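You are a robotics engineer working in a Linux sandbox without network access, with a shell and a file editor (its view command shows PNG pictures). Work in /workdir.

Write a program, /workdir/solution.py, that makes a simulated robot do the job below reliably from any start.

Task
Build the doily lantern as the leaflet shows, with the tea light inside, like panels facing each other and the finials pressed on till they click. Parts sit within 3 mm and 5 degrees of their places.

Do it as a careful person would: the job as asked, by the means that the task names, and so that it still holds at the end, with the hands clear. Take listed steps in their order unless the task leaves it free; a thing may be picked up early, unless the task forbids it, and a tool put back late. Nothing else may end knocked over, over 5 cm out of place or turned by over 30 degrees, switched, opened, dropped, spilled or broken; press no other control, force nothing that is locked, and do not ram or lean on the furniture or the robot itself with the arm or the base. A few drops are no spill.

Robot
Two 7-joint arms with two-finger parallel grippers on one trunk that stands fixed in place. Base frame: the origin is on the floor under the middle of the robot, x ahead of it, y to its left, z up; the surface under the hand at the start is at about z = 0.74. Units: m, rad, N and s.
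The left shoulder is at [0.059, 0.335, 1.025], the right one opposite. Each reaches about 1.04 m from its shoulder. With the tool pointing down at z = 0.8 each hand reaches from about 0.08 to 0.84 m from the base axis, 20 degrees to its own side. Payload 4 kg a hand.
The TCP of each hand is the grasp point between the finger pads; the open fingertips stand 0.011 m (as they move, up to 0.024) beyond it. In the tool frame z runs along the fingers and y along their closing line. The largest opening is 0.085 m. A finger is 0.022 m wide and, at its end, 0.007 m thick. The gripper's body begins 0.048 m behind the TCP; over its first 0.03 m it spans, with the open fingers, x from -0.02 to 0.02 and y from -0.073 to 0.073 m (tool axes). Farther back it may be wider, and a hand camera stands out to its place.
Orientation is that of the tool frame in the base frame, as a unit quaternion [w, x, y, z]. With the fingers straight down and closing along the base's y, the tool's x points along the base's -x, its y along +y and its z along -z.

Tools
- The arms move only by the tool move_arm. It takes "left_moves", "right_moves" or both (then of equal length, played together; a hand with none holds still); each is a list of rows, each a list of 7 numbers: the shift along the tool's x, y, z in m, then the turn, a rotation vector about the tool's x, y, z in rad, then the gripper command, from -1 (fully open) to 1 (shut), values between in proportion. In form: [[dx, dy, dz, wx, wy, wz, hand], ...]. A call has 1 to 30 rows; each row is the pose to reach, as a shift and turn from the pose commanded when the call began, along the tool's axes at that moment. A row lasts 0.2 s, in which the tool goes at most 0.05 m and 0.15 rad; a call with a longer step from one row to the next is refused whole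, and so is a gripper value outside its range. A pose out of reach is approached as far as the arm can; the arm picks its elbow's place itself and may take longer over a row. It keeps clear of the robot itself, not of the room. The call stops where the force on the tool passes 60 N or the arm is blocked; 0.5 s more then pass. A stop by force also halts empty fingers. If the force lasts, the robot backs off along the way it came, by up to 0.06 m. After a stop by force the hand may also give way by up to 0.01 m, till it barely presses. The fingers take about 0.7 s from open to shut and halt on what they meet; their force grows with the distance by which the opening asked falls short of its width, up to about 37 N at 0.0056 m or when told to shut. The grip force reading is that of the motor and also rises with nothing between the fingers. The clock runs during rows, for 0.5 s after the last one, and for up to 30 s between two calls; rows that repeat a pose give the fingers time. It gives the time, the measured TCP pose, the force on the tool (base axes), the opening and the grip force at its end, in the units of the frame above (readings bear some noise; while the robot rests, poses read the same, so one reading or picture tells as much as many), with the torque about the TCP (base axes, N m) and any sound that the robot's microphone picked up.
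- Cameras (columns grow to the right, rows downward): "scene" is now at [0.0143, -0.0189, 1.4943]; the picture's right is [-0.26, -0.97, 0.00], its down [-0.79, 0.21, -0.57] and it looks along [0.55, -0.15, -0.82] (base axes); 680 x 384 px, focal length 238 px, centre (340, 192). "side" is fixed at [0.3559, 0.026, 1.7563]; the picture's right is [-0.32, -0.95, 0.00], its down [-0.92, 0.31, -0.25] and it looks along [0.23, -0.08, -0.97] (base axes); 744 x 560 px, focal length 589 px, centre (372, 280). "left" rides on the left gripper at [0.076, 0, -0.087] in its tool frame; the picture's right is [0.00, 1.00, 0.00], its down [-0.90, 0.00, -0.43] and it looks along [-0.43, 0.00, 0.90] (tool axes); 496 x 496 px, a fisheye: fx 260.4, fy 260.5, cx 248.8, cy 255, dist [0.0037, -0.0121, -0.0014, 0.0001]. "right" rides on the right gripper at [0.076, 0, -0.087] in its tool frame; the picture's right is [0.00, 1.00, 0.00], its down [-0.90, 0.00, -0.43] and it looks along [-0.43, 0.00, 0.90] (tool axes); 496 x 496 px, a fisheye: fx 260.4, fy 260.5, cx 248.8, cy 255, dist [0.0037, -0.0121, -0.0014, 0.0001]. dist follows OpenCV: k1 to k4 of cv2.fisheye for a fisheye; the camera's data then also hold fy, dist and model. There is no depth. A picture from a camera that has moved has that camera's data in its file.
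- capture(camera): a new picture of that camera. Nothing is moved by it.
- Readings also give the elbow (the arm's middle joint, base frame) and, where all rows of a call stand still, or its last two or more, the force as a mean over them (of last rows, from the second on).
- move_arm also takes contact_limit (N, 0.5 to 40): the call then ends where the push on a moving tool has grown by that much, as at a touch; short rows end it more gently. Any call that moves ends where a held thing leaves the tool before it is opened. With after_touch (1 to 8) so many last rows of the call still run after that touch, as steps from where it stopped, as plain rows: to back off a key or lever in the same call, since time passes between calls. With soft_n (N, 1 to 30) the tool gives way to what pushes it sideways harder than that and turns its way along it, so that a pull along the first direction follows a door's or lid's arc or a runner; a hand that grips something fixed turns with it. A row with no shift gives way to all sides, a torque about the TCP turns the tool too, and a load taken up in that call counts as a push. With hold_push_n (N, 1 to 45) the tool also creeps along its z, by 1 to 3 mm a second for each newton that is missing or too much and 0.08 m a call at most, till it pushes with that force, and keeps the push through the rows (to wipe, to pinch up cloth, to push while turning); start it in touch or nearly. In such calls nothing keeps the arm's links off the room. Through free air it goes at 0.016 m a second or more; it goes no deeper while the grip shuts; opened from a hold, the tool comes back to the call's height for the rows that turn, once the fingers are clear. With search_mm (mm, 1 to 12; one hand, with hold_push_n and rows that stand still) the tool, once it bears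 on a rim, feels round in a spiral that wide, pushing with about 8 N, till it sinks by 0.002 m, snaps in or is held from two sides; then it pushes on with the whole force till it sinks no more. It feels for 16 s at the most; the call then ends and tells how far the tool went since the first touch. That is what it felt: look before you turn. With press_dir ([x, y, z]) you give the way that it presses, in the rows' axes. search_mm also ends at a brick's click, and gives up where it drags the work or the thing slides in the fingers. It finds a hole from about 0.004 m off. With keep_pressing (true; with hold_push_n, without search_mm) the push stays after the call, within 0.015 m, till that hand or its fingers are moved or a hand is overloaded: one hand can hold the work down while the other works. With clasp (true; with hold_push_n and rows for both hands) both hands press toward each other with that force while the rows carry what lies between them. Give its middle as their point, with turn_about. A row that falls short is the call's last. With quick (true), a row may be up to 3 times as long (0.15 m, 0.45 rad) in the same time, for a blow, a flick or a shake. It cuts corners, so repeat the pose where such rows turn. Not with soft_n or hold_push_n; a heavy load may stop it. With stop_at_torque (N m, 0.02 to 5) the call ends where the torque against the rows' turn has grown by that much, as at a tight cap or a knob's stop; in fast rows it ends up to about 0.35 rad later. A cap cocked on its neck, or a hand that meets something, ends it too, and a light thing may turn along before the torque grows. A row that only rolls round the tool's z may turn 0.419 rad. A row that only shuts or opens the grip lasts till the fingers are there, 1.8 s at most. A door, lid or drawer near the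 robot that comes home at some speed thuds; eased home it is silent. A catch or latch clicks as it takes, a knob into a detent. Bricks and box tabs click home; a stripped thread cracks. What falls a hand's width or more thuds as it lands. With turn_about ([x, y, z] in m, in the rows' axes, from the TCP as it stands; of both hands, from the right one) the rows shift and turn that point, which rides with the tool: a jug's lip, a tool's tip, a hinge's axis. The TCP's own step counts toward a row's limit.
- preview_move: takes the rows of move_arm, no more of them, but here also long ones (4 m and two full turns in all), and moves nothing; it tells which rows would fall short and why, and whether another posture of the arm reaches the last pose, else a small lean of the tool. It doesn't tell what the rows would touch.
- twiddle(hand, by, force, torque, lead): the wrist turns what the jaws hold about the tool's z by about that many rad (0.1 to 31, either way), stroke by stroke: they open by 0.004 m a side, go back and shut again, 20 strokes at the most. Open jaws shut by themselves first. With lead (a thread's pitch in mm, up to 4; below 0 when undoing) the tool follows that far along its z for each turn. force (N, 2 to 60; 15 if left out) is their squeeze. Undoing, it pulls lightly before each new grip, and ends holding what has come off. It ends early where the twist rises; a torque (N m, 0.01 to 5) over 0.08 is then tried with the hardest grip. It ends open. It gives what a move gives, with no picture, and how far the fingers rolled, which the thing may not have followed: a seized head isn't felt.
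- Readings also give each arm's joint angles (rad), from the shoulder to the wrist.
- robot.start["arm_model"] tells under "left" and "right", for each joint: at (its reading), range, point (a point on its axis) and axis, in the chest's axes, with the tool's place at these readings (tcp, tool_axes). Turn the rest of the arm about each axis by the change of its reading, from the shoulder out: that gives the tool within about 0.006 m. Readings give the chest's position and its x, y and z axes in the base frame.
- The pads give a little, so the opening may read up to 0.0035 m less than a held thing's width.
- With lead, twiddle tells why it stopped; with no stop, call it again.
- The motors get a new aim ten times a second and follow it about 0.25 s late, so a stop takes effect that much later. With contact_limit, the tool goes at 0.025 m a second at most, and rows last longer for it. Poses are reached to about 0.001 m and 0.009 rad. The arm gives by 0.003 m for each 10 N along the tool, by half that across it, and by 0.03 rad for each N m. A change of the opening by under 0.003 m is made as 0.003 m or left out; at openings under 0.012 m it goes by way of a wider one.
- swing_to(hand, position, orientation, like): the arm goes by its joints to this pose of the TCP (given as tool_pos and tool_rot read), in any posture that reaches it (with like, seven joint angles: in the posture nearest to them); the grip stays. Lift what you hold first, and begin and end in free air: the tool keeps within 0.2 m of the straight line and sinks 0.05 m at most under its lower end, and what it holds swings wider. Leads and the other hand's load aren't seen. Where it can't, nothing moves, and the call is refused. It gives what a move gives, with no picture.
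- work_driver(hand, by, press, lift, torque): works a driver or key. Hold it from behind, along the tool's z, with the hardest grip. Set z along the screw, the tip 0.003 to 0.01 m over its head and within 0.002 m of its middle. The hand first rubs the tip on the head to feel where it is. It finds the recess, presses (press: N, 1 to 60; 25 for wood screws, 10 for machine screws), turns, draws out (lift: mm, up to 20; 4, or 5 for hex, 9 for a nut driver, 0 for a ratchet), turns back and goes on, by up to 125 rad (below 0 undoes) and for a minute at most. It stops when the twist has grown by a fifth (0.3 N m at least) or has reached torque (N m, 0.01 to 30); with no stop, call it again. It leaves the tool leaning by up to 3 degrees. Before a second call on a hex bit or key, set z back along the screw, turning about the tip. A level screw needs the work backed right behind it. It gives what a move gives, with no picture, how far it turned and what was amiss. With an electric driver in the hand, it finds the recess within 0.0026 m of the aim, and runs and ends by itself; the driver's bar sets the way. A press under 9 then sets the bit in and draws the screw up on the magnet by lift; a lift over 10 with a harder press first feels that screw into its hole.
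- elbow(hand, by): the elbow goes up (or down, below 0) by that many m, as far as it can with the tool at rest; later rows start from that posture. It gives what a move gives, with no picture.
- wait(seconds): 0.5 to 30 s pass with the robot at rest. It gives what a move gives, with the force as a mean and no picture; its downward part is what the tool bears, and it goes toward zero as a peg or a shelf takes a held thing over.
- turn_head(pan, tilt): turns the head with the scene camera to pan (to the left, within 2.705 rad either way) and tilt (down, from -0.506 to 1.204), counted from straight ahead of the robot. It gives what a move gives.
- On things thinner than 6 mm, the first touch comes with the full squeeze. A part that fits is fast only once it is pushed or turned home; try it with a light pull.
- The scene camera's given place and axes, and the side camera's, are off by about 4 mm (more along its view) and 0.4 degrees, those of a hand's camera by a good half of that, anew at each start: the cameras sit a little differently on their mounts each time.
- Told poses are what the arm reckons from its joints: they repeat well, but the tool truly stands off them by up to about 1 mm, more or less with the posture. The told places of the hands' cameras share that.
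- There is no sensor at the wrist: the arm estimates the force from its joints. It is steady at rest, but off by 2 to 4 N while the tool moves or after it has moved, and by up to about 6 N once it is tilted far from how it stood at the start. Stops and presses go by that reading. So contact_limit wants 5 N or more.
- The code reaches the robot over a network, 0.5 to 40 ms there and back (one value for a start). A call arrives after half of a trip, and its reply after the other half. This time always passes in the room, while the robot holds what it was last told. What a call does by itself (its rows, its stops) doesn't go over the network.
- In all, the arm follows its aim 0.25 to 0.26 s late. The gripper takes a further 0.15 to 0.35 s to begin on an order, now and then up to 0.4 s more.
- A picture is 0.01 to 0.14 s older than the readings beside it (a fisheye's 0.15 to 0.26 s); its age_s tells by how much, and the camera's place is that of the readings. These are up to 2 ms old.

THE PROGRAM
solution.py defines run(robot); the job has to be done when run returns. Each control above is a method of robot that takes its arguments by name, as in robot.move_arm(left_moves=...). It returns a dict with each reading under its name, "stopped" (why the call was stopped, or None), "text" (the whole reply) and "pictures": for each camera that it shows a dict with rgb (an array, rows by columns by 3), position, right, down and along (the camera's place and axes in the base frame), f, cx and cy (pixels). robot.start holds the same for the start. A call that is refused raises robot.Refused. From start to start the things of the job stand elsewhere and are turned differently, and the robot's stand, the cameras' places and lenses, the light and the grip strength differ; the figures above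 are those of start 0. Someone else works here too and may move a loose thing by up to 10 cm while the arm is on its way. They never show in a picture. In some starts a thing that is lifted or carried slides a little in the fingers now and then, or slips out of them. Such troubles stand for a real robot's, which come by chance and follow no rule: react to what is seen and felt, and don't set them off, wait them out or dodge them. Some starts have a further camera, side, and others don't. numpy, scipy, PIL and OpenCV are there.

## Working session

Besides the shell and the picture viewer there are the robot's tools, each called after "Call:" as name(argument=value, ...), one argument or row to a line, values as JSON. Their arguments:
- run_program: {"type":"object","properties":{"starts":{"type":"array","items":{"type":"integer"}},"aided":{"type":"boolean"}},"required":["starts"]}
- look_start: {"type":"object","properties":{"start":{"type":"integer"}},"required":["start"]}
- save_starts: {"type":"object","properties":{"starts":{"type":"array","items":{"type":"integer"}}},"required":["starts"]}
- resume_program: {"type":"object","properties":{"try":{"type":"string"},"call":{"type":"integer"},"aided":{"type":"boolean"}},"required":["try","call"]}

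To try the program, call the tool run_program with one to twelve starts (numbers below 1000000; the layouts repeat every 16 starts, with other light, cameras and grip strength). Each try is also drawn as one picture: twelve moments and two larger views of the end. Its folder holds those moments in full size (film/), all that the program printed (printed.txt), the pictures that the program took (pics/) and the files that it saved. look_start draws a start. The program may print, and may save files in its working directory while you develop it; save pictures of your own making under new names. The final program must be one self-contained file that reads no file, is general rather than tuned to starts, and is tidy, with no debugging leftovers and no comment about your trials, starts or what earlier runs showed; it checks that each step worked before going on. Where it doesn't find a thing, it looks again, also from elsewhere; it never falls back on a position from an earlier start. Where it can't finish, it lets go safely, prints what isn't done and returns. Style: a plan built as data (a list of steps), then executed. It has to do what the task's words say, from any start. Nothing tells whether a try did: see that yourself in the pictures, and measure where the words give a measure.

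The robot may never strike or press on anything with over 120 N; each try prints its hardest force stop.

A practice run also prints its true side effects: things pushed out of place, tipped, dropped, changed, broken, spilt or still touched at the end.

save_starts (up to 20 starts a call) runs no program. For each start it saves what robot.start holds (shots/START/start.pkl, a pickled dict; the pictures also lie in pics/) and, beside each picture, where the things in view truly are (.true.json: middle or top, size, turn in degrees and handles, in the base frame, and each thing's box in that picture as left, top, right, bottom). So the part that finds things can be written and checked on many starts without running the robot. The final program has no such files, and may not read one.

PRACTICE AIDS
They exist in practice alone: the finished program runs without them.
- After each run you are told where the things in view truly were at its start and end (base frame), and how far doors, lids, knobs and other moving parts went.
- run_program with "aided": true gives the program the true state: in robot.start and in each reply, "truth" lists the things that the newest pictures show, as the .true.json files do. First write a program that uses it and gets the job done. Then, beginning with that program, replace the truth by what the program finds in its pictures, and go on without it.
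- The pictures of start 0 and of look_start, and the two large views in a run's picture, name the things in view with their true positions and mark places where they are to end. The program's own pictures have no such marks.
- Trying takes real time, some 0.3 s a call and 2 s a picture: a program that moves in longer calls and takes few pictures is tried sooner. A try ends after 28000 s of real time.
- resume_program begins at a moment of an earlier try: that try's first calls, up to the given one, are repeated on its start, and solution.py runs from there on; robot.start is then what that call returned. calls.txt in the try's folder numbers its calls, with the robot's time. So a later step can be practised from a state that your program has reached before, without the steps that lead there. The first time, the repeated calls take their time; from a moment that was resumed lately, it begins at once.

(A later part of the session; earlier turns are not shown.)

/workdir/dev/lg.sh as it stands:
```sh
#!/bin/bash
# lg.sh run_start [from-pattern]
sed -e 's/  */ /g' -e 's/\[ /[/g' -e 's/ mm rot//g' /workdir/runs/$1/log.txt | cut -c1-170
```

Call:
run_program(
  starts=[36,37,38,39,40,41],
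)

```text
start 36: the program ran to its end; ended at 1038 s after 569 calls; force stops 0; side effects: none; picture: runs/026_start36/film.png
truly, at the start (base frame, m): lantern base middle [0.61, -0.069, 0.757], turned 58.0 degrees; lantern post middle [0.695, 0.273, 0.819], turned 94.0 degrees; lantern post middle [0.698, 0.225, 0.819], turned 94.0 degrees; lantern post middle [0.701, 0.177, 0.819], turned 4.0 degrees; lantern post middle [0.704, 0.129, 0.819], turned -86.0 degrees; tea light middle [0.367, 0.037, 0.758], turned -81.0 degrees; doily panel middle [0.481, 0.237, 0.799], turned 7.0 degrees; doily panel middle [0.49, 0.161, 0.799], turned 7.0 degrees; doily panel middle [0.485, 0.199, 0.799], turned 7.0 degrees; doily panel middle [0.495, 0.124, 0.799], turned 7.0 degrees; lantern roof middle [0.498, -0.325, 0.764], turned -5.0 degrees; brass finial middle [0.656, -0.201, 0.748], turned -171.0 degrees; brass finial middle [0.59, -0.202, 0.748], turned -83.0 degrees; brass finial middle [0.7, -0.232, 0.748], turned 141.0 degrees; brass finial middle [0.398, -0.074, 0.748], turned 127.0 degrees; panel rack middle [0.487, 0.183, 0.749], turned -83.0 degrees
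truly, at the end (base frame, m): lantern base middle [0.575, -0.03, 0.757], turned -90.0 degrees; lantern post middle [0.621, -0.076, 0.822], turned 90.0 degrees; lantern post middle [0.621, 0.016, 0.822], turned -180.0 degrees; lantern post middle [0.529, -0.077, 0.822], turned 0.0 degrees; lantern post middle [0.529, 0.015, 0.822], turned -89.0 degrees; tea light middle [0.575, -0.031, 0.786], turned -164.0 degrees; doily panel middle [0.621, -0.03, 0.822], turned 90.0 degrees; doily panel middle [0.575, 0.016, 0.822], turned -180.0 degrees; doily panel middle [0.529, -0.031, 0.822], turned 90.0 degrees; doily panel middle [0.576, -0.076, 0.822], turned -180.0 degrees; lantern roof middle [0.575, -0.03, 0.902], turned -180.0 degrees; brass finial middle [0.529, 0.015, 0.897], turned 164.0 degrees; brass finial middle [0.621, -0.076, 0.897], turned -88.0 degrees; brass finial middle [0.529, -0.077, 0.897], turned -88.0 degrees; brass finial middle [0.621, 0.016, 0.897], turned 90.0 degrees; letter l block middle [0.51, 0.405, 0.756], turned -97.0 degrees

start 37: the program ran to its end; ended at 914 s after 534 calls; force stops 0; side effects: none; picture: runs/026_start37/film.png
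truly, at the start (base frame, m): lantern base middle [0.385, 0.074, 0.757], turned -91.0 degrees; lantern post middle [0.659, 0.289, 0.819], turned 120.0 degrees; lantern post middle [0.683, 0.247, 0.819], turned 120.0 degrees; lantern post middle [0.707, 0.205, 0.819], turned 30.0 degrees; lantern post middle [0.731, 0.164, 0.819], turned -60.0 degrees; tea light middle [0.621, 0.091, 0.758], turned -5.0 degrees; doily panel middle [0.477, 0.325, 0.799], turned 19.0 degrees; doily panel middle [0.501, 0.253, 0.799], turned 19.0 degrees; doily panel middle [0.489, 0.289, 0.799], turned 19.0 degrees; doily panel middle [0.514, 0.217, 0.799], turned 19.0 degrees; lantern roof middle [0.62, -0.235, 0.764], turned 173.0 degrees; brass finial middle [0.702, -0.082, 0.748], turned 84.0 degrees; brass finial middle [0.629, -0.131, 0.748], turned -140.0 degrees; brass finial middle [0.575, -0.08, 0.748], turned -142.0 degrees; brass finial middle [0.721, 0.0, 0.748], turned 133.0 degrees; panel rack middle [0.494, 0.274, 0.749], turned -71.0 degrees
truly, at the end (base frame, m): lantern base middle [0.426, -0.061, 0.757], turned -90.0 degrees; lantern post middle [0.471, -0.107, 0.822], turned 90.0 degrees; lantern post middle [0.472, -0.015, 0.822], turned -180.0 degrees; lantern post middle [0.38, -0.107, 0.822], turned 0.0 degrees; lantern post middle [0.38, -0.015, 0.822], turned -90.0 degrees; tea light middle [0.426, -0.061, 0.786], turned 66.0 degrees; doily panel middle [0.472, -0.061, 0.822], turned -90.0 degrees; doily panel middle [0.426, -0.015, 0.822], turned 0.0 degrees; doily panel middle [0.379, -0.061, 0.822], turned 90.0 degrees; doily panel middle [0.426, -0.107, 0.822], turned -180.0 degrees; lantern roof middle [0.426, -0.06, 0.902], turned 90.0 degrees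; brass finial middle [0.38, -0.107, 0.897], turned -168.0 degrees; brass finial middle [0.471, -0.106, 0.897], turned -79.0 degrees; brass finial middle [0.38, -0.015, 0.897], turned 90.0 degrees; brass finial middle [0.472, -0.015, 0.897], turned 77.0 degrees; letter l block middle [0.51, 0.455, 0.756], turned -97.0 degrees

start 38: the program ran to its end; ended at 988 s after 571 calls; force stops 0; side effects: none; picture: runs/026_start38/film.png
truly, at the start (base frame, m): lantern base middle [0.399, -0.071, 0.757], turned 172.0 degrees; lantern post middle [0.76, 0.159, 0.819], turned 64.0 degrees; lantern post middle [0.739, 0.116, 0.819], turned 64.0 degrees; lantern post middle [0.717, 0.073, 0.819], turned -26.0 degrees; lantern post middle [0.696, 0.03, 0.819], turned -116.0 degrees; tea light middle [0.449, -0.295, 0.758], turned 141.0 degrees; doily panel middle [0.576, 0.112, 0.799], turned -3.0 degrees; doily panel middle [0.572, 0.036, 0.799], turned -3.0 degrees; doily panel middle [0.574, 0.074, 0.799], turned -3.0 degrees; doily panel middle [0.57, -0.001, 0.799], turned -3.0 degrees; lantern roof middle [0.655, -0.36, 0.764], turned 25.0 degrees; brass finial middle [0.704, -0.138, 0.748], turned 84.0 degrees; brass finial middle [0.459, -0.397, 0.748], turned -68.0 degrees; brass finial middle [0.709, -0.199, 0.748], turned 61.0 degrees; brass finial middle [0.505, -0.158, 0.748], turned 58.0 degrees; panel rack middle [0.573, 0.058, 0.749], turned -93.0 degrees
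truly, at the end (base frame, m): lantern base middle [0.411, 0.015, 0.757], turned 0.0 degrees; lantern post middle [0.364, 0.061, 0.823], turned -90.0 degrees; lantern post middle [0.365, -0.031, 0.822], turned 0.0 degrees; lantern post middle [0.456, 0.061, 0.822], turned -180.0 degrees; lantern post middle [0.457, -0.031, 0.822], turned 90.0 degrees; tea light middle [0.41, 0.015, 0.786], turned 43.0 degrees; doily panel middle [0.457, 0.015, 0.823], turned -89.0 degrees; doily panel middle [0.41, 0.061, 0.823], turned 0.0 degrees; doily panel middle [0.365, 0.014, 0.823], turned -89.0 degrees; doily panel middle [0.411, -0.031, 0.823], turned 0.0 degrees; lantern roof middle [0.411, 0.015, 0.902], turned 91.0 degrees; brass finial middle [0.365, -0.031, 0.897], turned -60.0 degrees; brass finial middle [0.457, -0.031, 0.897], turned -74.0 degrees; brass finial middle [0.364, 0.061, 0.897], turned 77.0 degrees; brass finial middle [0.456, 0.061, 0.897], turned 87.0 degrees; letter o block middle [0.51, 0.36, 0.756], turned -84.0 degrees

start 39: the program ran to its end; ended at 1180 s after 598 calls; force stops 0; side effects: none; picture: runs/026_start39/film.png
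truly, at the start (base frame, m): lantern base middle [0.618, 0.049, 0.757], turned 93.0 degrees; lantern post middle [0.683, 0.308, 0.819], turned 76.0 degrees; lantern post middle [0.672, 0.262, 0.819], turned 76.0 degrees; lantern post middle [0.66, 0.215, 0.819], turned -14.0 degrees; lantern post middle [0.649, 0.168, 0.819], turned -104.0 degrees; tea light middle [0.536, -0.114, 0.758], turned 49.0 degrees; doily panel middle [0.491, 0.28, 0.799], turned 17.0 degrees; doily panel middle [0.514, 0.207, 0.799], turned 17.0 degrees; doily panel middle [0.503, 0.244, 0.799], turned 17.0 degrees; doily panel middle [0.525, 0.171, 0.799], turned 17.0 degrees; lantern roof middle [0.668, -0.201, 0.764], turned -89.0 degrees; brass finial middle [0.404, -0.09, 0.748], turned -35.0 degrees; brass finial middle [0.516, -0.034, 0.748], turned 24.0 degrees; brass finial middle [0.748, 0.09, 0.748], turned 35.0 degrees; brass finial middle [0.431, -0.014, 0.748], turned 173.0 degrees; panel rack middle [0.508, 0.228, 0.749], turned -73.0 degrees
truly, at the end (base frame, m): lantern base middle [0.485, -0.254, 0.757], turned -90.0 degrees; lantern post middle [0.439, -0.209, 0.822], turned -90.0 degrees; lantern post middle [0.439, -0.301, 0.822], turned 0.0 degrees; lantern post middle [0.531, -0.208, 0.822], turned -180.0 degrees; lantern post middle [0.532, -0.3, 0.822], turned 90.0 degrees; tea light middle [0.486, -0.254, 0.786], turned -104.0 degrees; doily panel middle [0.44, -0.255, 0.822], turned 90.0 degrees; doily panel middle [0.486, -0.208, 0.822], turned -180.0 degrees; doily panel middle [0.532, -0.254, 0.822], turned -90.0 degrees; doily panel middle [0.486, -0.301, 0.822], turned -180.0 degrees; lantern roof middle [0.486, -0.254, 0.902], turned -90.0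 degrees; brass finial middle [0.532, -0.3, 0.897], turned -120.0 degrees; brass finial middle [0.439, -0.3, 0.897], turned 150.0 degrees; brass finial middle [0.439, -0.209, 0.897], turned 121.0 degrees; brass finial middle [0.531, -0.208, 0.897], turned 120.0 degrees; letter l block middle [0.51, 0.455, 0.756], turned -97.0 degrees

start 40: the program ran to its end; ended at 996 s after 556 calls; force stops 0; side effects: none; picture: runs/026_start40/film.png
truly, at the start (base frame, m): lantern base middle [0.591, -0.032, 0.757], turned -87.0 degrees; lantern post middle [0.736, 0.203, 0.819], turned 106.0 degrees; lantern post middle [0.75, 0.157, 0.819], turned 106.0 degrees; lantern post middle [0.763, 0.111, 0.819], turned 16.0 degrees; lantern post middle [0.776, 0.065, 0.819], turned -74.0 degrees; tea light middle [0.735, -0.034, 0.758], turned 8.0 degrees; doily panel middle [0.569, 0.248, 0.799], turned 11.0 degrees; doily panel middle [0.584, 0.173, 0.799], turned 11.0 degrees; doily panel middle [0.577, 0.21, 0.799], turned 11.0 degrees; doily panel middle [0.592, 0.136, 0.799], turned 11.0 degrees; lantern roof middle [0.648, -0.334, 0.764], turned -2.0 degrees; brass finial middle [0.412, -0.037, 0.748], turned 86.0 degrees; brass finial middle [0.479, -0.203, 0.748], turned -65.0 degrees; brass finial middle [0.467, -0.06, 0.748], turned 134.0 degrees; brass finial middle [0.686, -0.113, 0.748], turned -111.0 degrees; panel rack middle [0.58, 0.195, 0.749], turned -79.0 degrees
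truly, at the end (base frame, m): lantern base middle [0.591, -0.031, 0.757], turned -87.0 degrees; lantern post middle [0.64, -0.075, 0.822], turned 93.0 degrees; lantern post middle [0.635, 0.017, 0.822], turned -177.0 degrees; lantern post middle [0.547, -0.079, 0.822], turned 3.0 degrees; lantern post middle [0.543, 0.012, 0.822], turned -87.0 degrees; tea light middle [0.591, -0.031, 0.786], turned 85.0 degrees; doily panel middle [0.637, -0.029, 0.822], turned -87.0 degrees; doily panel middle [0.589, 0.015, 0.822], turned -178.0 degrees; doily panel middle [0.545, -0.033, 0.822], turned 93.0 degrees; doily panel middle [0.594, -0.077, 0.822], turned 3.0 degrees; lantern roof middle [0.591, -0.031, 0.902], turned 2.0 degrees; brass finial middle [0.64, -0.076, 0.897], turned -89.0 degrees; brass finial middle [0.547, -0.079, 0.897], turned -90.0 degrees; brass finial middle [0.635, 0.017, 0.897], turned 94.0 degrees; brass finial middle [0.543, 0.013, 0.897], turned 152.0 degrees; letter l block middle [0.51, 0.405, 0.756], turned -97.0 degrees

start 41: the program ran to its end; ended at 1097 s after 623 calls; force stops 0; side effects: none; picture: runs/026_start41/film.png
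truly, at the start (base frame, m): lantern base middle [0.468, -0.173, 0.757], turned 4.0 degrees; lantern post middle [0.787, 0.211, 0.819], turned 57.0 degrees; lantern post middle [0.76, 0.171, 0.819], turned 57.0 degrees; lantern post middle [0.734, 0.131, 0.819], turned -33.0 degrees; lantern post middle [0.708, 0.09, 0.819], turned -123.0 degrees; tea light middle [0.775, 0.02, 0.758], turned -171.0 degrees; doily panel middle [0.601, 0.1, 0.799], turned -17.0 degrees; doily panel middle [0.58, 0.027, 0.799], turned -17.0 degrees; doily panel middle [0.591, 0.063, 0.799], turned -17.0 degrees; doily panel middle [0.569, -0.009, 0.799], turned -17.0 degrees; lantern roof middle [0.603, -0.416, 0.764], turned 160.0 degrees; brass finial middle [0.67, -0.204, 0.748], turned 16.0 degrees; brass finial middle [0.699, -0.11, 0.748], turned 12.0 degrees; brass finial middle [0.716, -0.209, 0.748], turned 4.0 degrees; brass finial middle [0.684, -0.022, 0.748], turned -47.0 degrees; panel rack middle [0.586, 0.048, 0.749], turned -107.0 degrees
truly, at the end (base frame, m): lantern base middle [0.468, -0.173, 0.757], turned 4.0 degrees; lantern post middle [0.419, -0.131, 0.822], turned -86.0 degrees; lantern post middle [0.426, -0.223, 0.822], turned 4.0 degrees; lantern post middle [0.511, -0.124, 0.822], turned -176.0 degrees; lantern post middle [0.518, -0.216, 0.822], turned 94.0 degrees; tea light middle [0.469, -0.173, 0.786], turned 79.0 degrees; doily panel middle [0.422, -0.176, 0.822], turned -86.0 degrees; doily panel middle [0.466, -0.127, 0.822], turned -176.0 degrees; doily panel middle [0.514, -0.17, 0.822], turned -86.0 degrees; doily panel middle [0.472, -0.219, 0.822], turned 4.0 degrees; lantern roof middle [0.469, -0.173, 0.902], turned -86.0 degrees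; brass finial middle [0.518, -0.216, 0.897], turned -86.0 degrees; brass finial middle [0.419, -0.131, 0.897], turned 122.0 degrees; brass finial middle [0.511, -0.124, 0.897], turned 142.0 degrees; brass finial middle [0.426, -0.223, 0.897], turned -69.0 degrees; letter l block middle [0.56, 0.355, 0.756], turned -97.0 degrees
```

```bash
cd /workdir/dev; cat p0_math.py p1_shape.py p1b_parts.py
```

```text
import contextlib
import functools
import itertools

import cv2
import numpy as np
from scipy import ndimage
from scipy.linalg import block_diag
from scipy.spatial import ConvexHull, cKDTree
from scipy.spatial.transform import Rotation

MM = 0.001
DEG = np.pi / 180
TABLE = 0.74
EX, EY, EZ = np.eye(3)


# ---------------------------------------------------------------- poses (4 x 4 matrices)

def rotation(vector):
    return Rotation.from_rotvec(vector).as_matrix()


def rotvec(R):
    return Rotation.from_matrix(R[:3, :3]).as_rotvec()


def pose(p=(0, 0, 0), R=None):
    T = np.eye(4)
    T[:3, 3] = p
    if R is not None:
        T[:3, :3] = R[:3, :3]
    return T


def turn(axis, angle):
    return pose(R=rotation(np.asarray(axis, float) * angle))


def spins(count):
    return [turn(EZ, 2 * np.pi * k / count) for k in range(count)]


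def flat_pose(x, y, z, yaw=0.0):
    return pose((x, y, z), rotation(EZ * yaw))


def inv(T):
    return pose(-T[:3, :3].T @ T[:3, 3], T[:3, :3].T)


def apply(T, points):
    return np.asarray(points, float) @ T[:3, :3].T + T[:3, 3]


def shifted(T, d):
    return pose(T[:3, 3] + d, T)


def raised(T, h):
    return shifted(T, EZ * h)


def about(point, R):
    """The motion that turns things round a point."""
    return pose(point, R) @ pose(-point)


def levelled(T):
    return flat_pose(*T[:3, 3], heading(T[:, 0]))


def blend(A, B, s):
    w = rotvec(A[:3, :3].T @ B[:3, :3])
    return pose(A[:3, 3] + s * (B[:3, 3] - A[:3, 3]), A[:3, :3] @ rotation(s * w))


def gap(A, B):
    """Distance and angle between two poses."""
    return norm(A[:3, 3] - B[:3, 3]), norm(rotvec(A[:3, :3].T @ B[:3, :3]))


def norm(v):
    return np.linalg.norm(v, axis=-1)


def unit(v):
    return v / np.maximum(norm(v), 1e-12)[..., None]


def wrap(angle, period=2 * np.pi):
    return (angle + period / 2) % period - period / 2


def heading(v):
    return np.arctan2(v[1], v[0])


def first(option):
    return option[0]


def lean(T):
    """Angle between a pose's z axis and the vertical."""
    return np.arccos(np.clip(T[2, 2], -1, 1))


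# ---------------------------------------------------------------- shapes

WHITE, TAN, BROWN, BRASS, DARK, PINK, BLUE, BLACK, WAX, TEAL = range(10)
COLOURS = np.array([(1, 1, 1), (.92, .78, .56), (.52, .35, .28), (.80, .58, .16), (.14, .10, .08),
                    (.88, .52, .62), (.34, .52, .74), (.2, .2, .2), (1.1, 1.1, 1.08), (.25, .6, .62)])
SKIN = 0.03 * MM


class Solid:
    """A convex piece of one material: its planes, and samples along its edges."""

    def __init__(self, corners, material, edged=True, spacing=3 * MM):
        self.corners, self.material = np.asarray(corners, float), material
        hull = ConvexHull(self.corners)
        planes, self.faces = hull.equations, hull.simplices
        self.planes = planes[np.unique(planes.round(7) + 0.0, axis=0, return_index=True)[1]]
        self.edges = []
        for i, (face, beside) in enumerate(zip(hull.simplices, hull.neighbors)):
            for k, j in enumerate(beside):
                if edged and j > i and planes[i, :3] @ planes[j, :3] < 0.9999:
                    a, b = self.corners[np.delete(face, k)]
                    if norm(b - a) > 0.5 * MM:
                        n = int(np.ceil(norm(b - a) / spacing))
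                        self.edges += [(a + (b - a) * (s + .5) / n, unit(b - a), planes[i, :3], planes[j, :3])
                                       for s in range(n)]

    def skin(self, spacing=5 * MM):
        """Points all over the surface."""
        points = [self.corners]
        for a, b, c in self.corners[self.faces]:
            u, v = np.meshgrid(*[np.linspace(0, 1, int(norm(p - a) / spacing) + 2) for p in (b, c)])
            points.append(a + np.outer(u[u + v <= 1], b - a) + np.outer(v[u + v <= 1], c - a))
        return np.vstack(points)


def thinned(points, cell):
    return points[np.unique(np.floor(points / cell), axis=0, return_index=True)[1]]


def box(x, y, z, material, **kw):
    """Each of x, y and z is a half size or a (low, high) pair."""
    spans = [(-s, s) if np.isscalar(s) else s for s in (x, y, z)]
    return Solid(list(itertools.product(*spans)), material, **kw)


def lathe(profile, material, at=(0, 0), sides=20, **kw):
    """A solid of revolution about z from (radius, height) pairs."""
    angles = np.arange(sides) * 2 * np.pi / sides
    grow = 2 / (1 + np.cos(np.pi / sides))
    return Solid([(at[0] + grow * r * np.cos(a), at[1] + grow * r * np.sin(a), z)
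                  for r, z in profile for a in angles], material, **kw)


def dome(radius, z0, height, steps=4):
    return [(radius * np.cos(a), z0 + height * np.sin(a)) for a in np.linspace(0, 1.4, steps + 1)]


class Shape:
    def __init__(self, *solids):
        self.solids = solids
        self.planes = np.vstack([s.planes for s in solids])
        self.first = np.cumsum([0] + [len(s.planes) for s in solids[:-1]])
        self.materials = np.array([s.material for s in solids])
        self.edges = np.array([e for s in solids for e in s.edges]).reshape(-1, 4, 3)
        self.edge_materials = np.array([s.material for s in solids for _ in s.edges], int)
        self.corners = np.vstack([s.corners for s in solids])
        self.middle = (self.corners.min(0) + self.corners.max(0)) / 2
        self.radius = norm(self.corners - self.middle).max()
        self.boxes = np.array([(s.corners.min(0), s.corners.max(0)) for s in solids])
        self.skin = np.vstack([thinned(self.corners, 3 * MM), thinned(np.vstack([s.skin() for s in solids]), 8 * MM)])

    def cast(self, origin, rays):
        """Depth and material of the first hit of each ray, in the shape's own frame."""
        depth, material = np.full(len(rays), np.inf), np.zeros(len(rays), int)
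        near = norm(np.cross(rays, self.middle - origin)) < self.radius
        if near.any():
            slope = rays[near] @ self.planes[:, :3].T
            slope[np.abs(slope) < 1e-12] = 1e-12
            t = -(self.planes[:, :3] @ origin + self.planes[:, 3]) / slope
            enter = np.maximum.reduceat(np.where(slope < 0, t, -np.inf), self.first, axis=1)
            leave = np.minimum.reduceat(np.where(slope > 0, t, np.inf), self.first, axis=1)
            enter[(enter > leave) | (enter < 0)] = np.inf
            depth[near], material[near] = enter.min(1), self.materials[enter.argmin(1)]
        return depth, material


class Body:
    """A shape whose local pose is counted from its parent: another body, a hand, or None for the room.

    A part remembers its slot in a rack, the place that it was last taken from and the seat that it was brought to.
    """

    def __init__(self, name, shape, local, parent=None):
        self.name, self.shape, self.local, self.parent = name, shape, local, parent
        self.slot = self.origin = self.seat = None

    @property
    def T(self):
        return self.local if self.parent is None else self.parent.T @ self.local

    @property
    def middle(self):
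        return apply(self.T, self.shape.middle)

    @property
    def held(self):
        return self.parent is not None and (not isinstance(self.parent, Body) or self.parent.held)

    def put(self, T, parent=None):
        self.local, self.parent = T if parent is None else inv(parent.T) @ T, parent

    def lineage(self):
        """This body and the bodies that carry it."""
        return [self] + (self.parent.lineage() if isinstance(self.parent, Body) else [])

    def seen_at(self, view):
        return self.local if self.parent is None else self.parent.seen_at(view) @ self.local


def cast(placed, eye, rays):
    """Depth, material and index of the first of the placed shapes (shape, pose) that each ray meets."""
    depth = np.full(len(rays), np.inf)
    material, index = np.full(len(rays), WHITE), np.full(len(rays), -1)
    for i, (shape, T) in enumerate(placed):
        d, m = shape.cast(apply(inv(T), eye), rays @ T[:3, :3])
        hit = d < depth
        depth[hit], material[hit], index[hit] = d[hit], m[hit], i
    return depth, material, index


def in_sight(placed, eye, points):
    """Which of these points, lying on a surface or in free air, can be seen from the eye."""
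    flat = points.reshape(-1, 3)
    return (cast(placed, eye, unit(flat - eye))[0] > norm(flat - eye) - 3 * MM).reshape(points.shape[:-1])


# ---------------------------------------------------------------- the kit

PANELS = ('pink panel', 'blue panel')
CORNERS = [(-1, -1), (1, -1), (1, 1), (-1, 1)]
PITCH = 0.046
DECK = 0.028
POST_LENGTH, PIN_TOP = 0.130, 0.1493
PANEL_HEIGHT = 0.109
RACK_FLOOR = 0.005
LEAFLET_LEAN = 30 * DEG


def mark(x, y, z, half, material):
    """A square patch on a level face."""
    return box((x - half, x + half), (y - half, y + half), (z, z + SKIN), material)


def block(x, y, height):
    """A dark block whose outline counts only round its top, since its foot merges with its shadow."""
    return box(x, y, (0, height - SKIN), BROWN, edged=False), box(x, y, (height - SKIN, height), BROWN)


def panel_shape(paper):
    return Shape(box(.041, .0016, (0, PANEL_HEIGHT), TAN),
                 *[box(.0307, sorted((s * .0016, s * (.0016 + SKIN))), (.0075, .1015), paper) for s in (1, -1)])


SHAPES = {
    'base': Shape(*block(.064, .064, DECK),
                  lathe([(.0218 - SKIN, DECK), (.0218 - SKIN, .0354 - SKIN)], BROWN, sides=28, edged=False),
                  lathe([(.0218, .0354 - SKIN), (.0218, .0354)], BRASS, sides=28),
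                  lathe([(.0195, .0354), (.0195, .0354 + SKIN)], BROWN, edged=False),
                  *[mark(a * PITCH, b * PITCH, DECK, .0094, DARK) for a, b in CORNERS]),
    'tea light': Shape(lathe([(.019, 0), (.019, .017)], WAX, sides=32),
                       lathe([(.002, .017), (.004, .024), (.0005, .037)], BRASS, sides=10)),
    'post': Shape(box(.009, .009, (0, POST_LENGTH), TAN),
                  lathe([(.004, POST_LENGTH)] + dome(.004, PIN_TOP - .004, .004, 3), TAN, sides=12)),
    'pink panel': panel_shape(PINK),
    'blue panel': panel_shape(BLUE),
    'roof': Shape(box(.064, .064, (0, .007), BROWN),
                  Solid([(a * r, b * r, z) for a, b in CORNERS for r, z in ((.030, .007), (.006, .026))], BROWN),
                  lathe([(.0102, .030), (.0102, .043)], BRASS, edged=False),
                  lathe([(.0102 + SKIN, .043)] + dome(.0102 + SKIN, .0433, .0047), BRASS),
                  *[lathe([(.0046, .007), (.0046, .007 + SKIN)], DARK, at=(a * PITCH, b * PITCH), sides=12)
                    for a, b in CORNERS]),
    'finial': Shape(lathe([(.0079, 0)] + dome(.0079, .011, .011), BRASS, spacing=2 * MM),
                    lathe([(.0042, -SKIN), (.0042, 0)], DARK, sides=12)),
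    'post rack': Shape(*block(.028, .093, .0215)),
    'panel rack': Shape(*block(.045, .0775, .018)),
    'leaflet': Shape(box((-.002, .002), .25, (0, .31), WHITE, edged=False)),
}
LYING = turn(EY, np.pi / 2)


# ---------------------------------------------------------------- the gripper's shape

DOWN = pose(R=np.diag([-1., 1., -1.]))
LENS = pose((0.0758, 0, -0.0874), rotation(EY * -25.5 * DEG) @ rotation(EZ * 90 * DEG))
OPEN = 0.085
PAD = 0.011
OPEN_PADS = Shape(*[box(.0106, sorted((s * .0425, s * .0496)), (-.0295, .008), BLACK, spacing=1.5 * MM)
                    for s in (1, -1)])


def tool_axes(azimuth, tilt):
    """The tool pointing down and then tilted toward the azimuth; its camera is on the side behind."""
    return turn(EZ, azimuth) @ turn(EY, -tilt) @ DOWN


def tip_length(width):
    """How far the fingertips stand beyond the TCP at an opening."""
    return 0.0240 - 0.0130 * (max(width - 0.010, 0) / 0.075) ** 2.3


def hand_boxes(width):
    """Boxes that hold the gripper and its camera, as low and high corners in the tool frame."""
    tip, y = tip_length(width), width / 2
    finger = [((-PAD, y, tip - .038), (PAD, y + .0075, tip)),
              ((-.012, y, tip - .045), (.012, y + .013, tip - .007)),
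              ((-.016, y, tip - .045), (.016, y + .022, tip - .028)),
              ((-.020, y, -.060), (.020, y + .033, tip - .038))]
    other = [((lo[0], -hi[1], lo[2]), (hi[0], -lo[1], hi[2])) for lo, hi in finger]
    wide = .064 + .13 * width
    body = [((-.020, -wide, -.095), (.020, wide, -.048)), ((-.030, -.045, -.100), (.030, .045, -.060)),
            ((-.040, -.040, -.135), (.040, .040, -.092)), ((-.058, -.020, -.122), (-.033, .020, -.080)),
            ((.060, -.020, -.120), (.100, .020, -.080)), ((.035, -.020, -.128), (.070, .020, -.104)),
            ((.030, -.048, -.162), (.083, .048, -.133))]
    return np.array(finger + other + body)


@functools.lru_cache(None)
def hand_shape(width):
    """What of the gripper can stand in a camera's way."""
    tip, y = tip_length(width) - 0.001, width / 2
    solids = [box(.02, .0375, (-.08, -.048), BLACK, edged=False), box(.04, .04, (-.30, -.135), BLACK, edged=False)]
    for s in (1, -1):
        solids.append(box(.0105, sorted((s * (y + .0005), s * (y + .006))), (tip - .0375, tip - .004), BLACK,
                          edged=False))
        for link in (((.008, y + .006, tip - .006), (.008, y + .011, tip - .009), (.014, y + .002, tip - .038),
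                      (.014, y + .022, tip - .034)),
                     ((.02, y + .001, tip - .04), (.015, y + .032, tip - .036), (.02, .005, -.08), (.02, .075, -.08),
                      (.02, y + .04, tip - .05))):
            solids.append(Solid([(a * x, s * b, z) for a in (1, -1) for x, b, z in link], BLACK, edged=False))
    return Shape(*solids)
```

```bash
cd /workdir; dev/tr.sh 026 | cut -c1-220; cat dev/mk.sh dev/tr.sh
```

```text
== 026_start36
[44 20s] TROUBLE the tea light is not where it was
[56 23s] refound tea light [0.359 -0.028 0.757] [358.77 -27.54 738.21] [-0.56 -0.53 151.74] 0.72
[64 28s] refound tea light [0.359 -0.027 0.758] [358.93 -26.52 739.86] [-0. 0.01 -20.27] 0.71
== 026_start37
== 026_start38
[120 29s] no watcher
== 026_start39
[359 60s] TROUBLE the roof was missed by the grip
[369 63s] refound roof [0.623 -0.267 0.765] [623.51 -266.93 740.8 ] [-0.07 0.03 90.44] 0.87
[379 67s] refound roof [0.623 -0.267 0.765] [623.44 -267. 740.81] [-0.09 0.04 90.48] 0.88
[566 96s] no watcher
== 026_start40
== 026_start41
#!/bin/bash
cd /workdir/dev; cat p0_math.py p1_shape.py p1b_parts.py p2_view.py p3_arm.py p4_space.py p5_find.py p6_scene.py p7_grips.py p8_build.py p9_plan.py "$@" trace.py > ../solution.py
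#!/bin/bash
# tr.sh RUN : troubles per start
cd /workdir/dev; for d in ../runs/$1_start*; do s=$(basename $d); echo "== $s"; ./lg.sh $s | grep -E "TROUBLE|refound|^.{0,14}drag|meeting|no watcher|INJECT|FAILED" | cut -c1-${W:-125} | head -${N:-14}; done
```

```bash
cd /workdir/dev; cat p2_view.py p3_arm.py
```

```text
# ---------------------------------------------------------------- pictures and the fitting of shapes to them

PLAIN_TOP = np.array([(.28, -.57), (.98, .45)])


class Mount:
    """How a camera truly sits, counted from where it is said to sit."""

    def __init__(self):
        self.local = np.eye(4)


class View:
    """One picture, with its camera and the state of both hands."""

    def __init__(self, camera, picture, mount, tools, widths):
        self.camera, self.mount, self.tools, self.widths = camera, mount, tools, widths
        axes = np.column_stack([picture[k] for k in ('right', 'down', 'along')])
        self.told = pose(picture['position'], Rotation.from_matrix(axes).as_matrix())
        self.local = np.eye(4)
        self.focal = np.array([picture['f'], picture.get('fy', picture['f'])], float)
        self.centre = np.array([picture['cx'], picture['cy']], float)
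        self.dist = np.array(picture['dist']) if picture.get('model') == 'fisheye' else None
        self.rgb = np.asarray(picture['rgb'], np.uint8)
        self.size = np.array(self.rgb.shape[1::-1])
        self.image = self.rgb / self.white().astype(np.float32)
        self.nearest, self.known, self.remote = None, None, {}

    def white(self):
        """The colour of the table top, the commonest light colour in the picture."""
        pixels = self.rgb[::4, ::4].reshape(-1, 3)
        light = pixels[pixels.min(1) > 0.6 * np.percentile(pixels.min(1), 90)]
        return np.maximum(np.median(light, axis=0), 1) if len(light) else np.ones(3, np.float32)

    def classes(self):
        """The material that each pixel's colour suggests."""
        r, g, b = np.moveaxis(cv2.GaussianBlur(self.image, (0, 0), 0.6) + 0.03, 2, 0)
        u, w, light = np.log(g / r), np.log(b / g), np.maximum(r, b)
        strength, hue = np.hypot(u, w), np.arctan2(w, u) / DEG
        grey = strength < 0.055 + 0.025 / light
        return np.select([grey & (light > 0.55), grey, light < 0.24, (hue > -60) & (hue < 20),
                          (hue >= 20) & (hue < 100), (hue >= 100) | (hue < -176), (w < -0.45) & (hue > -122),
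                          (hue > -133) & (light > 0.42)],
                         [WHITE, BLACK, DARK, TEAL, BLUE, PINK, BRASS, TAN], BROWN).astype(np.uint8)

    def linear(self):
        return self.image ** 2.2

    def rims(self):
        """The sharp edges in and round white, by which a white thing shows on the white table."""
        light = np.log(self.image.mean(2) + .1)
        fine, coarse = [np.stack(np.gradient(cv2.GaussianBlur(light, (0, 0), blur))[::-1], -1) for blur in (1, 3)]
        slopes = np.moveaxis(1000 * unit(fine) * np.maximum(norm(fine) - norm(coarse), 0)[..., None], -1, 0)
        near_white = ndimage.binary_dilation(self.classes == WHITE, iterations=2)
        return (cv2.Canny(*slopes.astype(np.int16, order='C'), 6, 12, L2gradient=True) > 0) & near_white

    def allow_for(self, bodies):
        """Notes, on a coarse grid, how near the grippers and these bodies come and which materials they show."""
        pixels = np.moveaxis(np.mgrid[2:self.size[1] + 2:4, 2:self.size[0] + 2:4][::-1], 0, -1)
        hits = cast(self.placed(bodies), self.eye, self.rays(pixels.reshape(-1, 2)))
        depth, material, index = [a.reshape(pixels.shape[:2]) for a in hits]
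        depth[ndimage.binary_dilation(index >= len(bodies))] = 0
        self.nearest, self.remote = ndimage.minimum_filter(depth, 3), {}
        self.known = np.array([ndimage.binary_dilation((index >= 0) & ((material == m) | (m == WHITE)))
                               for m in range(len(COLOURS))])
        self.known[WAX] |= ndimage.binary_dilation(index >= 0) & ndimage.binary_dilation(material == WHITE)
        self.known[WAX] |= self.known[PINK] | self.known[BLUE]

    def probe(self, points, wanted):
        """For each point the material seen, the pixels from there to a wanted one, and whether that tells anything."""
        known = self.known[list(wanted)].any(0)
        if wanted not in self.remote:
            explained = known.repeat(4, 0).repeat(4, 1)[:self.size[1], :self.size[0]]
            marked = self.rims if wanted == (WAX,) else np.isin(self.classes, wanted)
            self.remote[wanted] = ndimage.distance_transform_edt(explained | ~marked).astype(np.float16)
        pixels = self.project(points)
        column, row = np.moveaxis(np.clip(pixels.round(), 0, self.size - 1).astype(int), -1, 0)
        seen, cell = self.classes[row, column], (row // 4, column // 4)
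        masked = (self.nearest[cell] < norm(points - self.eye) - .015) | known[cell]
        return seen, self.remote[wanted][row, column], self.inside(pixels) & (seen != BLACK) & ~masked

    @property
    def T(self):
        return self.told @ self.mount.local @ self.local

    @property
    def eye(self):
        return self.T[:3, 3]

    def placed(self, bodies):
        """The shapes and poses of these bodies and of both grippers when the picture was taken."""
        return ([(b.shape, b.seen_at(self)) for b in bodies]
                + [(hand_shape(round(self.widths[name], 3)), T) for name, T in self.tools.items()])

    def shows(self, bodies, points):
        return in_sight(self.placed(bodies), self.eye, points) & self.inside(self.project(points))

    def bend(self, angle):
        return angle * (1 + sum(k * angle ** (2 * i + 2) for i, k in enumerate(self.dist)))

    def project(self, points):
        c = apply(inv(self.T), points)
        r = np.maximum(norm(c[..., :2]), 1e-9)
        angle = np.minimum(np.arctan2(r, c[..., 2]), 1.45)
        radius = np.tan(angle) if self.dist is None else self.bend(angle)
        return c[..., :2] * (radius / r)[..., None] * self.focal + self.centre

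    def rays(self, pixels):
        d = (np.asarray(pixels, float) - self.centre) / self.focal
        radius = np.maximum(norm(d), 1e-9)
        if self.dist is None:
            angle = np.arctan(radius)
        else:
            grid = np.linspace(0, 1.45, 600)
            angle = np.interp(radius, self.bend(grid), grid)
        c = np.concatenate([d * (np.sin(angle) / radius)[..., None], np.cos(angle)[..., None]], -1)
        return c @ self.T[:3, :3].T

    def onto(self, pixels, height):
        """Where the rays of these pixels meet a level plane."""
        rays, origin = self.rays(pixels), self.eye
        return origin + rays * ((height - origin[2]) / np.minimum(rays[..., 2], -1e-3))[..., None]

    def inside(self, pixels, margin=4):
        ok = np.all((pixels > margin) & (pixels < self.size - 1 - margin), -1)
        return ok if self.dist is None else ok & (norm((pixels - self.centre) / self.focal) < 0.99)

    def sample(self, pixels, image=None):
        image = self.image if image is None else image
        at = [pixels[..., 1], pixels[..., 0]]
        if image.ndim == 2:
            return ndimage.map_coordinates(image, at, order=1, mode='nearest')
        return np.stack([self.sample(pixels, image[..., c]) for c in range(image.shape[2])], -1)


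def find_edges(view, body, scene, reach):
    """Looks for the body's outline within reach pixels of where its pose puts it.

    Returns the outline samples that should be visible (in the body's frame), their normals in the
    picture, the pixels at which an edge was found, and a weight that is 0 where there was none.
    """
    T, eye, edges = body.seen_at(view), view.eye, body.shape.edges
    sight = unit(apply(inv(T), eye) - edges[:, 0])
    facing = np.einsum('nij,nj->ni', edges[:, 2:], sight)
    keep = (facing.max(1) > 0) & (facing.min(1) <= 0) & (norm(np.cross(edges[:, 1], sight)) > 0.25)
    keep &= view.inside(view.project(apply(T, edges[:, 0])), reach + 3)
    edges, inner = edges[keep], body.shape.edge_materials[keep]
    points = apply(T, edges[:, 0])
    pixels = view.project(points)
    tangent = unit(view.project(apply(T, edges[:, 0] + 1e-5 * edges[:, 1])) - pixels)
    normal = tangent[:, ::-1] * (1, -1)
    outward = view.project(apply(T, edges[:, 0] + 1e-5 * (edges[:, 2] + edges[:, 3]))) - pixels
    normal *= np.sign(np.sum(normal * outward, 1))[:, None]
    probes = pixels + normal * np.array([-2.5, -0.4, 0.7, 2.5])[:, None, None]
    hits = cast(view.placed(scene), eye, view.rays(probes.reshape(-1, 2)))
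    depth, material, index = [a.reshape(4, -1) for a in hits]
    own = index == scene.index(body)
    keep = own[1] & (material[1] == inner) & (material[2] == material[3])
    keep &= np.all(own | (depth > norm(points - eye) - 2 * MM), 0)
    keep &= np.abs(depth[1] - norm(points - eye)) < 12 * MM
    step = COLOURS[material[2]] - COLOURS[inner]
    ground = view.onto(pixels, TABLE)[:, :2]
    busy = np.where(index[2] < 0, np.any((ground < PLAIN_TOP[0]) | (ground > PLAIN_TOP[1]), 1), material[2] == WHITE)
    shaded = (index[2] < 0) & ~busy & (inner == TAN) & (points[:, 2] < TABLE + .06)
    step[shaded] -= step[shaded].mean(1, keepdims=True)
    keep &= norm(step) > 0.1
    edges, pixels, tangent, normal, step, busy, shaded = [
        a[keep] for a in (edges, pixels, tangent, normal, step, busy, shaded)]
    offsets = np.arange(-reach - 1.5, reach + 1.51, 0.5)
    grid = (pixels[:, None, None] + normal[:, None, None] * offsets[:, None, None]
            + tangent[:, None, None] * np.array([-1.5, -0.5, 0.5, 1.5])[:, None])
    profile = view.sample(grid).mean(2)
    change = profile[:, 3:] - profile[:, :-3]
    slope = np.where(busy[:, None], norm(change), np.einsum('nsc,nc->ns', change, unit(step)))
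    pale = (inner == WAX)[keep]
    slope[pale] = 3 * np.abs(slope[pale])
    offsets = offsets[:-3] + 0.75
    mid = slope[:, 1:-1]
    peaks = np.where((mid >= slope[:, :-2]) & (mid >= slope[:, 2:]), mid, 0)
    strength = np.minimum(peaks, 0.6 * norm(step)[:, None] + 0.1 * peaks)
    best = np.argmax(strength * np.exp(-0.5 * (offsets[1:-1] / reach) ** 2), 1)
    rows = np.arange(len(best))
    light = view.sample(grid, view.linear).mean(2)
    rise = light[:, 3:] - light[:, :-3]
    around = np.clip(best[:, None] + np.arange(-1, 4), 0, len(offsets) - 1)
    hue = np.where(shaded[:, None], step, rise[rows, best + 1])
    rise = np.einsum('nsc,nc->ns', rise[rows[:, None], around], unit(hue))
    top = np.argmax(rise[:, 1:-1], 1)
    a, b, c = (rise[rows, top + k] for k in range(3))
    shift = offsets[around[rows, top + 1]] + np.clip(0.25 * (c - a) / np.maximum(2 * b - a - c, 1e-6), -0.3, 0.3)
    weight = np.clip((peaks[rows, best] - 0.03) / 0.12, 0, 1)
    return edges[:, 0], normal, pixels + normal * shift[:, None], weight


def screw_rows(T, points, gradient):
    """Derivative of residuals by a small shift and turn in the axes of T."""
    return np.hstack([gradient @ T[:3, :3], np.cross(points - T[:3, 3], gradient) @ T[:3, :3]])


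def spread(shift, angle, T=np.eye(4)):
    """The stiffness that holds a pose T to so many mm along and degrees about the axes from which T is counted."""
    deviations = np.concatenate([np.broadcast_to(shift, 3) * MM, np.broadcast_to(angle, 3) * DEG])
    root = block_diag(T[:3, :3], T[:3, :3]) / deviations[:, None]
    return root.T @ root


def fit(views, free, scene, anchors=(), reaches=(6, 4, 2.5, 2)):
    """Fits poses to the edges in the views.

    free maps bodies, mounts and views to their spread; anchors are bodies whose edges count
    although they stay. Returns for each body how many samples of its outline were found and expected.
    """
    items = list(free)
    slot = {item: slice(6 * i, 6 * i + 6) for i, item in enumerate(items)}
    start = {item: item.local.copy() for item in items}
    prior = block_diag(*free.values())
    bodies = [b for b in items if isinstance(b, Body)] + list(anchors)
    scene = list(scene) + [b for b in bodies if b not in scene]
    for reach in reaches:
        found = [(v, b) + find_edges(v, b, scene, reach) for v in views for b in bodies]
        found = [f for f in found if len(f[2])]
        for scale in (reach / 2, reach / 3, reach / 4, reach / 4):
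            drift = np.concatenate([np.r_[D[:3, 3], rotvec(D)] for D in (inv(start[i]) @ i.local for i in items)])
            H, g = prior, prior @ drift
            tally = {b: np.zeros(2) for b in bodies}
            for view, body, local, normal, target, weight in found:
                T = body.seen_at(view)
                points = apply(T, local)
                moved = view.project(points + 1e-6 * np.vstack([np.zeros(3), np.eye(3)])[:, None])
                miss = np.sum((moved[0] - target) * normal, 1)
                gradient = np.sum((moved[1:] - moved[0]) * normal, 2).T / 1e-6
                J = np.zeros((len(miss), len(g)))
                for item in set(body.lineage()).intersection(slot):
                    J[:, slot[item]] = screw_rows(item.seen_at(view), points, gradient)
                for item in {view, view.mount}.intersection(slot):
                    J[:, slot[item]] = -screw_rows(view.T, points, gradient)
                w = weight / (1 + (miss / scale) ** 2) ** 2
                H, g = H + J.T @ (J * w[:, None]), g + J.T @ (w * miss)
                tally[body] += np.sum((weight > 0.1) / (1 + miss ** 4)), len(miss)
            delta = -np.linalg.solve(H, g)
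            for item in items:
                d = delta[slot[item]]
                item.local = item.local @ pose(d[:3], rotation(d[3:]))
    return tally


def share(tally, *bodies):
    """The share of the bodies' outlines that a fit has found."""
    found, expected = np.sum([tally[b] for b in bodies], 0)
    return found / max(expected, 8)


# ---------------------------------------------------------------- the arms

SWAYS = [(0, 0, 0), (1, 0, 0), (0, 1, 0), (-1, 0, 0), (0, -1, 0), (1, 1, 0), (-1, -1, 0)]


class Trouble(Exception):
    """A step did not go as planned."""


class Astray(Trouble):
    """A thing is not where it was thought to be."""

    def __init__(self, body, why):
        super().__init__(f'the {body.name} {why}')
        self.body = body


def rotations(axis, angles):
    return Rotation.from_rotvec(np.outer(angles, axis)).as_matrix()


def zyz(R):
    return np.column_stack([np.arctan2(R[:, 1, 2], R[:, 0, 2]), np.arccos(np.clip(R[:, 2, 2], -1, 1)),
                            np.arctan2(R[:, 2, 1], -R[:, 2, 0])])


class Kinematics:
    """Forward and inverse kinematics of one arm, good enough to choose among its postures."""

    SWIVELS = np.arange(-60, 61, 7.5) * DEG

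    def __init__(self, model, chest):
        self.rest, self.range = np.array(model['at']), np.array(model['range'])
        self.points = apply(chest, model['point'])
        self.axes = unit(np.array(model['axis']) @ chest[:3, :3].T)
        self.tool = chest @ pose(model['tcp'], Rotation.from_matrix(np.array(model['tool_axes']).T).as_matrix())
        joints, axes, tool = [a[0] for a in self.forward(np.zeros((1, 7)))]
        self.signs = np.sign([axes[i, 1 if i % 2 else 2] for i in range(7)])
        self.upright = tool[:3, :3]
        self.shoulder = np.r_[joints[0, :2], joints[1, 2]]
        self.upper, self.fore, self.wrist = np.diff(np.r_[joints[1::2, 2], tool[2, 3]])

    def within(self, q):
        return np.clip(q, self.range[:, 0] + .1, self.range[:, 1] - .1)

    def forward(self, q):
        """Joint points, joint axes and tool poses for rows of joint angles."""
        T = np.tile(np.eye(4), (len(q), 1, 1))
        joints, axes = [], []
        for point, axis, angles in zip(self.points, self.axes, (q - self.rest).T):
            joints.append(T[:, :3, :3] @ point + T[:, :3, 3])
            axes.append(T[:, :3, :3] @ axis)
            step = np.tile(np.eye(4), (len(q), 1, 1))
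            step[:, :3, :3] = rotations(axis, angles)
            step[:, :3, 3] = point - step[:, :3, :3] @ point
            T = T @ step
        return np.stack(joints, 1), np.stack(axes, 1), T @ self.tool

    def tool_at(self, q):
        return self.forward(q[None])[2][0]

    def inverse(self, T):
        """For each swivel of the elbow: joint angles, elbow, wrist and the least room left to a limit."""
        wrist = T[:3, 3] - self.wrist * T[:3, 2]
        span, along = norm(wrist - self.shoulder), unit(wrist - self.shoulder)
        bend = np.arccos(np.clip((span ** 2 - self.upper ** 2 - self.fore ** 2) / (2 * self.upper * self.fore),
                                 -1, 0.9999))
        rise = np.arctan2(self.fore * np.sin(bend), self.upper + self.fore * np.cos(bend))
        up = unit(EZ - along[2] * along)
        out = np.outer(np.cos(self.SWIVELS), up) + np.outer(np.sin(self.SWIVELS), np.cross(up, along))
        z, y = np.cos(rise) * along + np.sin(rise) * out, np.cross(out, along)
        upper = np.stack([np.cross(y, z), y, z], -1)
        hand = np.swapaxes(upper @ rotation(EY * bend), 1, 2) @ T[:3, :3] @ self.upright.T
        shoulder = zyz(upper)
        back = np.abs(shoulder[:, 0]) + np.abs(shoulder[:, 2]) > np.pi
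        shoulder[back] = wrap(shoulder[back] * (1, -1, 1) + (np.pi, 0, np.pi))
        q = np.column_stack([shoulder, np.full(len(z), bend), zyz(hand)]) * self.signs
        room = np.minimum(q - self.range[:, 0], self.range[:, 1] - q)
        room[:, 3] = np.minimum(room[:, 3], bend - 0.35)
        room = np.minimum(room.min(1), np.abs(q[:, [1, 5]]).min(1) - 0.05)
        return q, self.shoulder + self.upper * z, wrist, room


class Hand:
    """One arm's readings and its basic moves. T is the measured pose of the tool and aim the commanded one."""

    def __init__(self, rig, name, model, chest):
        self.rig, self.name, self.side = rig, name, 1 if name == 'left' else -1
        self.kinematics = Kinematics(model, chest)
        self.mount, self.command, self.aim = Mount(), -1.0, None
        self.load, self.grip, self.held_width = None, None, 0.0

    def read(self, reply):
        w, x, y, z = reply[self.name + '_tool_rot']
        self.T = pose(reply[self.name + '_tool_pos'], Rotation.from_quat([x, y, z, w]).as_matrix())
        self.q = np.array(reply[self.name + '_joint angles'])
        self.elbow = np.array(reply[self.name + '_elbow'])
        self.force = np.array(reply[self.name + '_ft_force'])
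        self.width = reply[self.name + '_width']
        if self.aim is None:
            self.aim = self.T

    def seen_at(self, view):
        return view.tools[self.name]

    def play(self, path, **options):
        """One call of move_arm through these poses."""
        steps = [inv(self.aim) @ T for T in path]
        rows = [[*map(float, D[:3, 3]), *map(float, rotvec(D)), self.command] for D in steps]
        reply = self.rig.call('move_arm', **{self.name + '_moves': rows}, **options)
        if 'hold_push_n' in options:
            self.aim = self.T
        elif reply['stopped']:
            line = [blend(A, B, s) for A, B in zip([self.aim] + path, path) for s in np.linspace(0, 1, 21)]
            self.aim = min(line, key=lambda T: norm(T[:3, 3] - self.T[:3, 3]))
        else:
            self.aim = path[-1]
        self.rig.check_loads()
        return reply

    def move(self, *poses, step=0.03, **options):
        """Goes straight through the poses; returns why it was stopped, or None."""
        path, last = [], self.aim
        for T in poses:
            distance, angle = gap(last, T)
            n = max(1, int(np.ceil(max(distance / step, angle / min(0.13, 4 * step)))))
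            path += [blend(last, T, (k + 1) / n) for k in range(n)]
            last = T
        for first in range(0, len(path), 30):
            stopped = self.play(path[first:first + 30], **options)['stopped']
            if stopped:
                return stopped

    def settle(self, T, point):
        """Goes to a pose. As the joints move in steps, it tries slight leans until a carried point is on the spot."""
        misses = [np.zeros(3)]
        for sway in SWAYS:
            self.move(shifted(about(point, turn(sway, 0.25 * DEG)) @ T, -np.mean(misses, 0)))
            miss = apply(self.T @ inv(T), point) - point
            misses.append(miss + np.mean(misses, 0))
            if norm(miss[:2]) < 0.35 * MM:
                break
        log('    settle', len(misses) - 1, (miss * 1000).round(1))

    def stay(self, n=1, **options):
        return self.play([self.aim] * n, **options)

    def open_to(self, width):
        self.command = float(np.clip(1 - 2 * width / OPEN, -1, 1))
        self.stay()

    def rise(self, height):
        """Goes straight up by as much of the height as the arm can."""
        for h in np.linspace(height, 0, 4, endpoint=False):
            if self.kinematics.inverse(raised(self.aim, h))[3].max() > 0:
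                return self.move(raised(self.aim, h), step=.01, contact_limit=10)

    def swing(self, T, q):
        """Goes by the joints to a pose, in the posture nearest to q."""
        x, y, z, w = map(float, Rotation.from_matrix(T[:3, :3]).as_quat())
        stopped = self.rig.call('swing_to', hand=self.name, position=[float(v) for v in T[:3, 3]],
                                orientation=[w, x, y, z], like=[float(v) for v in q])['stopped']
        self.aim = self.T if stopped else T
        self.rig.check_loads()
        if stopped:
            raise Trouble(f'the {self.name} arm was stopped on its way: {stopped}')


class Rig:
    """The robot: both hands and the cameras."""

    def __init__(self, robot):
        self.robot, self.clicks, start = robot, 0, robot.start
        chest = pose(start['chest position'], np.array(start['chest axes']).T)
        self.hands = {n: Hand(self, n, start['arm_model'][n], chest) for n in ('left', 'right')}
        self.left, self.right = self.hands['left'], self.hands['right']
        self.left.other, self.right.other = self.right, self.left
        self.take(start)

    def take(self, reply):
        for hand in self.hands.values():
            hand.read(reply)

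    def call(self, control, **arguments):
        reply = getattr(self.robot, control)(**arguments)
        self.take(reply)
        self.clicks += any(line.startswith('heard') and ('snap' in line or 'click' in line)
                           for line in reply['text'].splitlines())
        return reply

    def check_loads(self):
        for hand in self.hands.values():
            body = hand.load
            if body and hand.width < max(hand.held_width - 0.004, 0.0012):
                hand.load = None
                body.put(body.T)
                raise Astray(body, 'slipped out of the fingers')

    def look(self, *cameras):
        """One view from each of the cameras."""
        tools = {n: h.T for n, h in self.hands.items()}
        widths = {n: h.width for n, h in self.hands.items()}
        views = []
        for camera in cameras:
            picture = self.robot.capture(camera=camera)['pictures'][camera]
            view = View(camera, picture, self.hands[camera].mount if camera in tools else Mount(), tools, widths)
            if camera in tools:
                hand = self.hands[camera]
                tools[camera] = hand.T = pose(hand.T[:3, 3], view.told @ inv(LENS))
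                view.told = hand.T @ LENS
            views.append(view)
        return views
```

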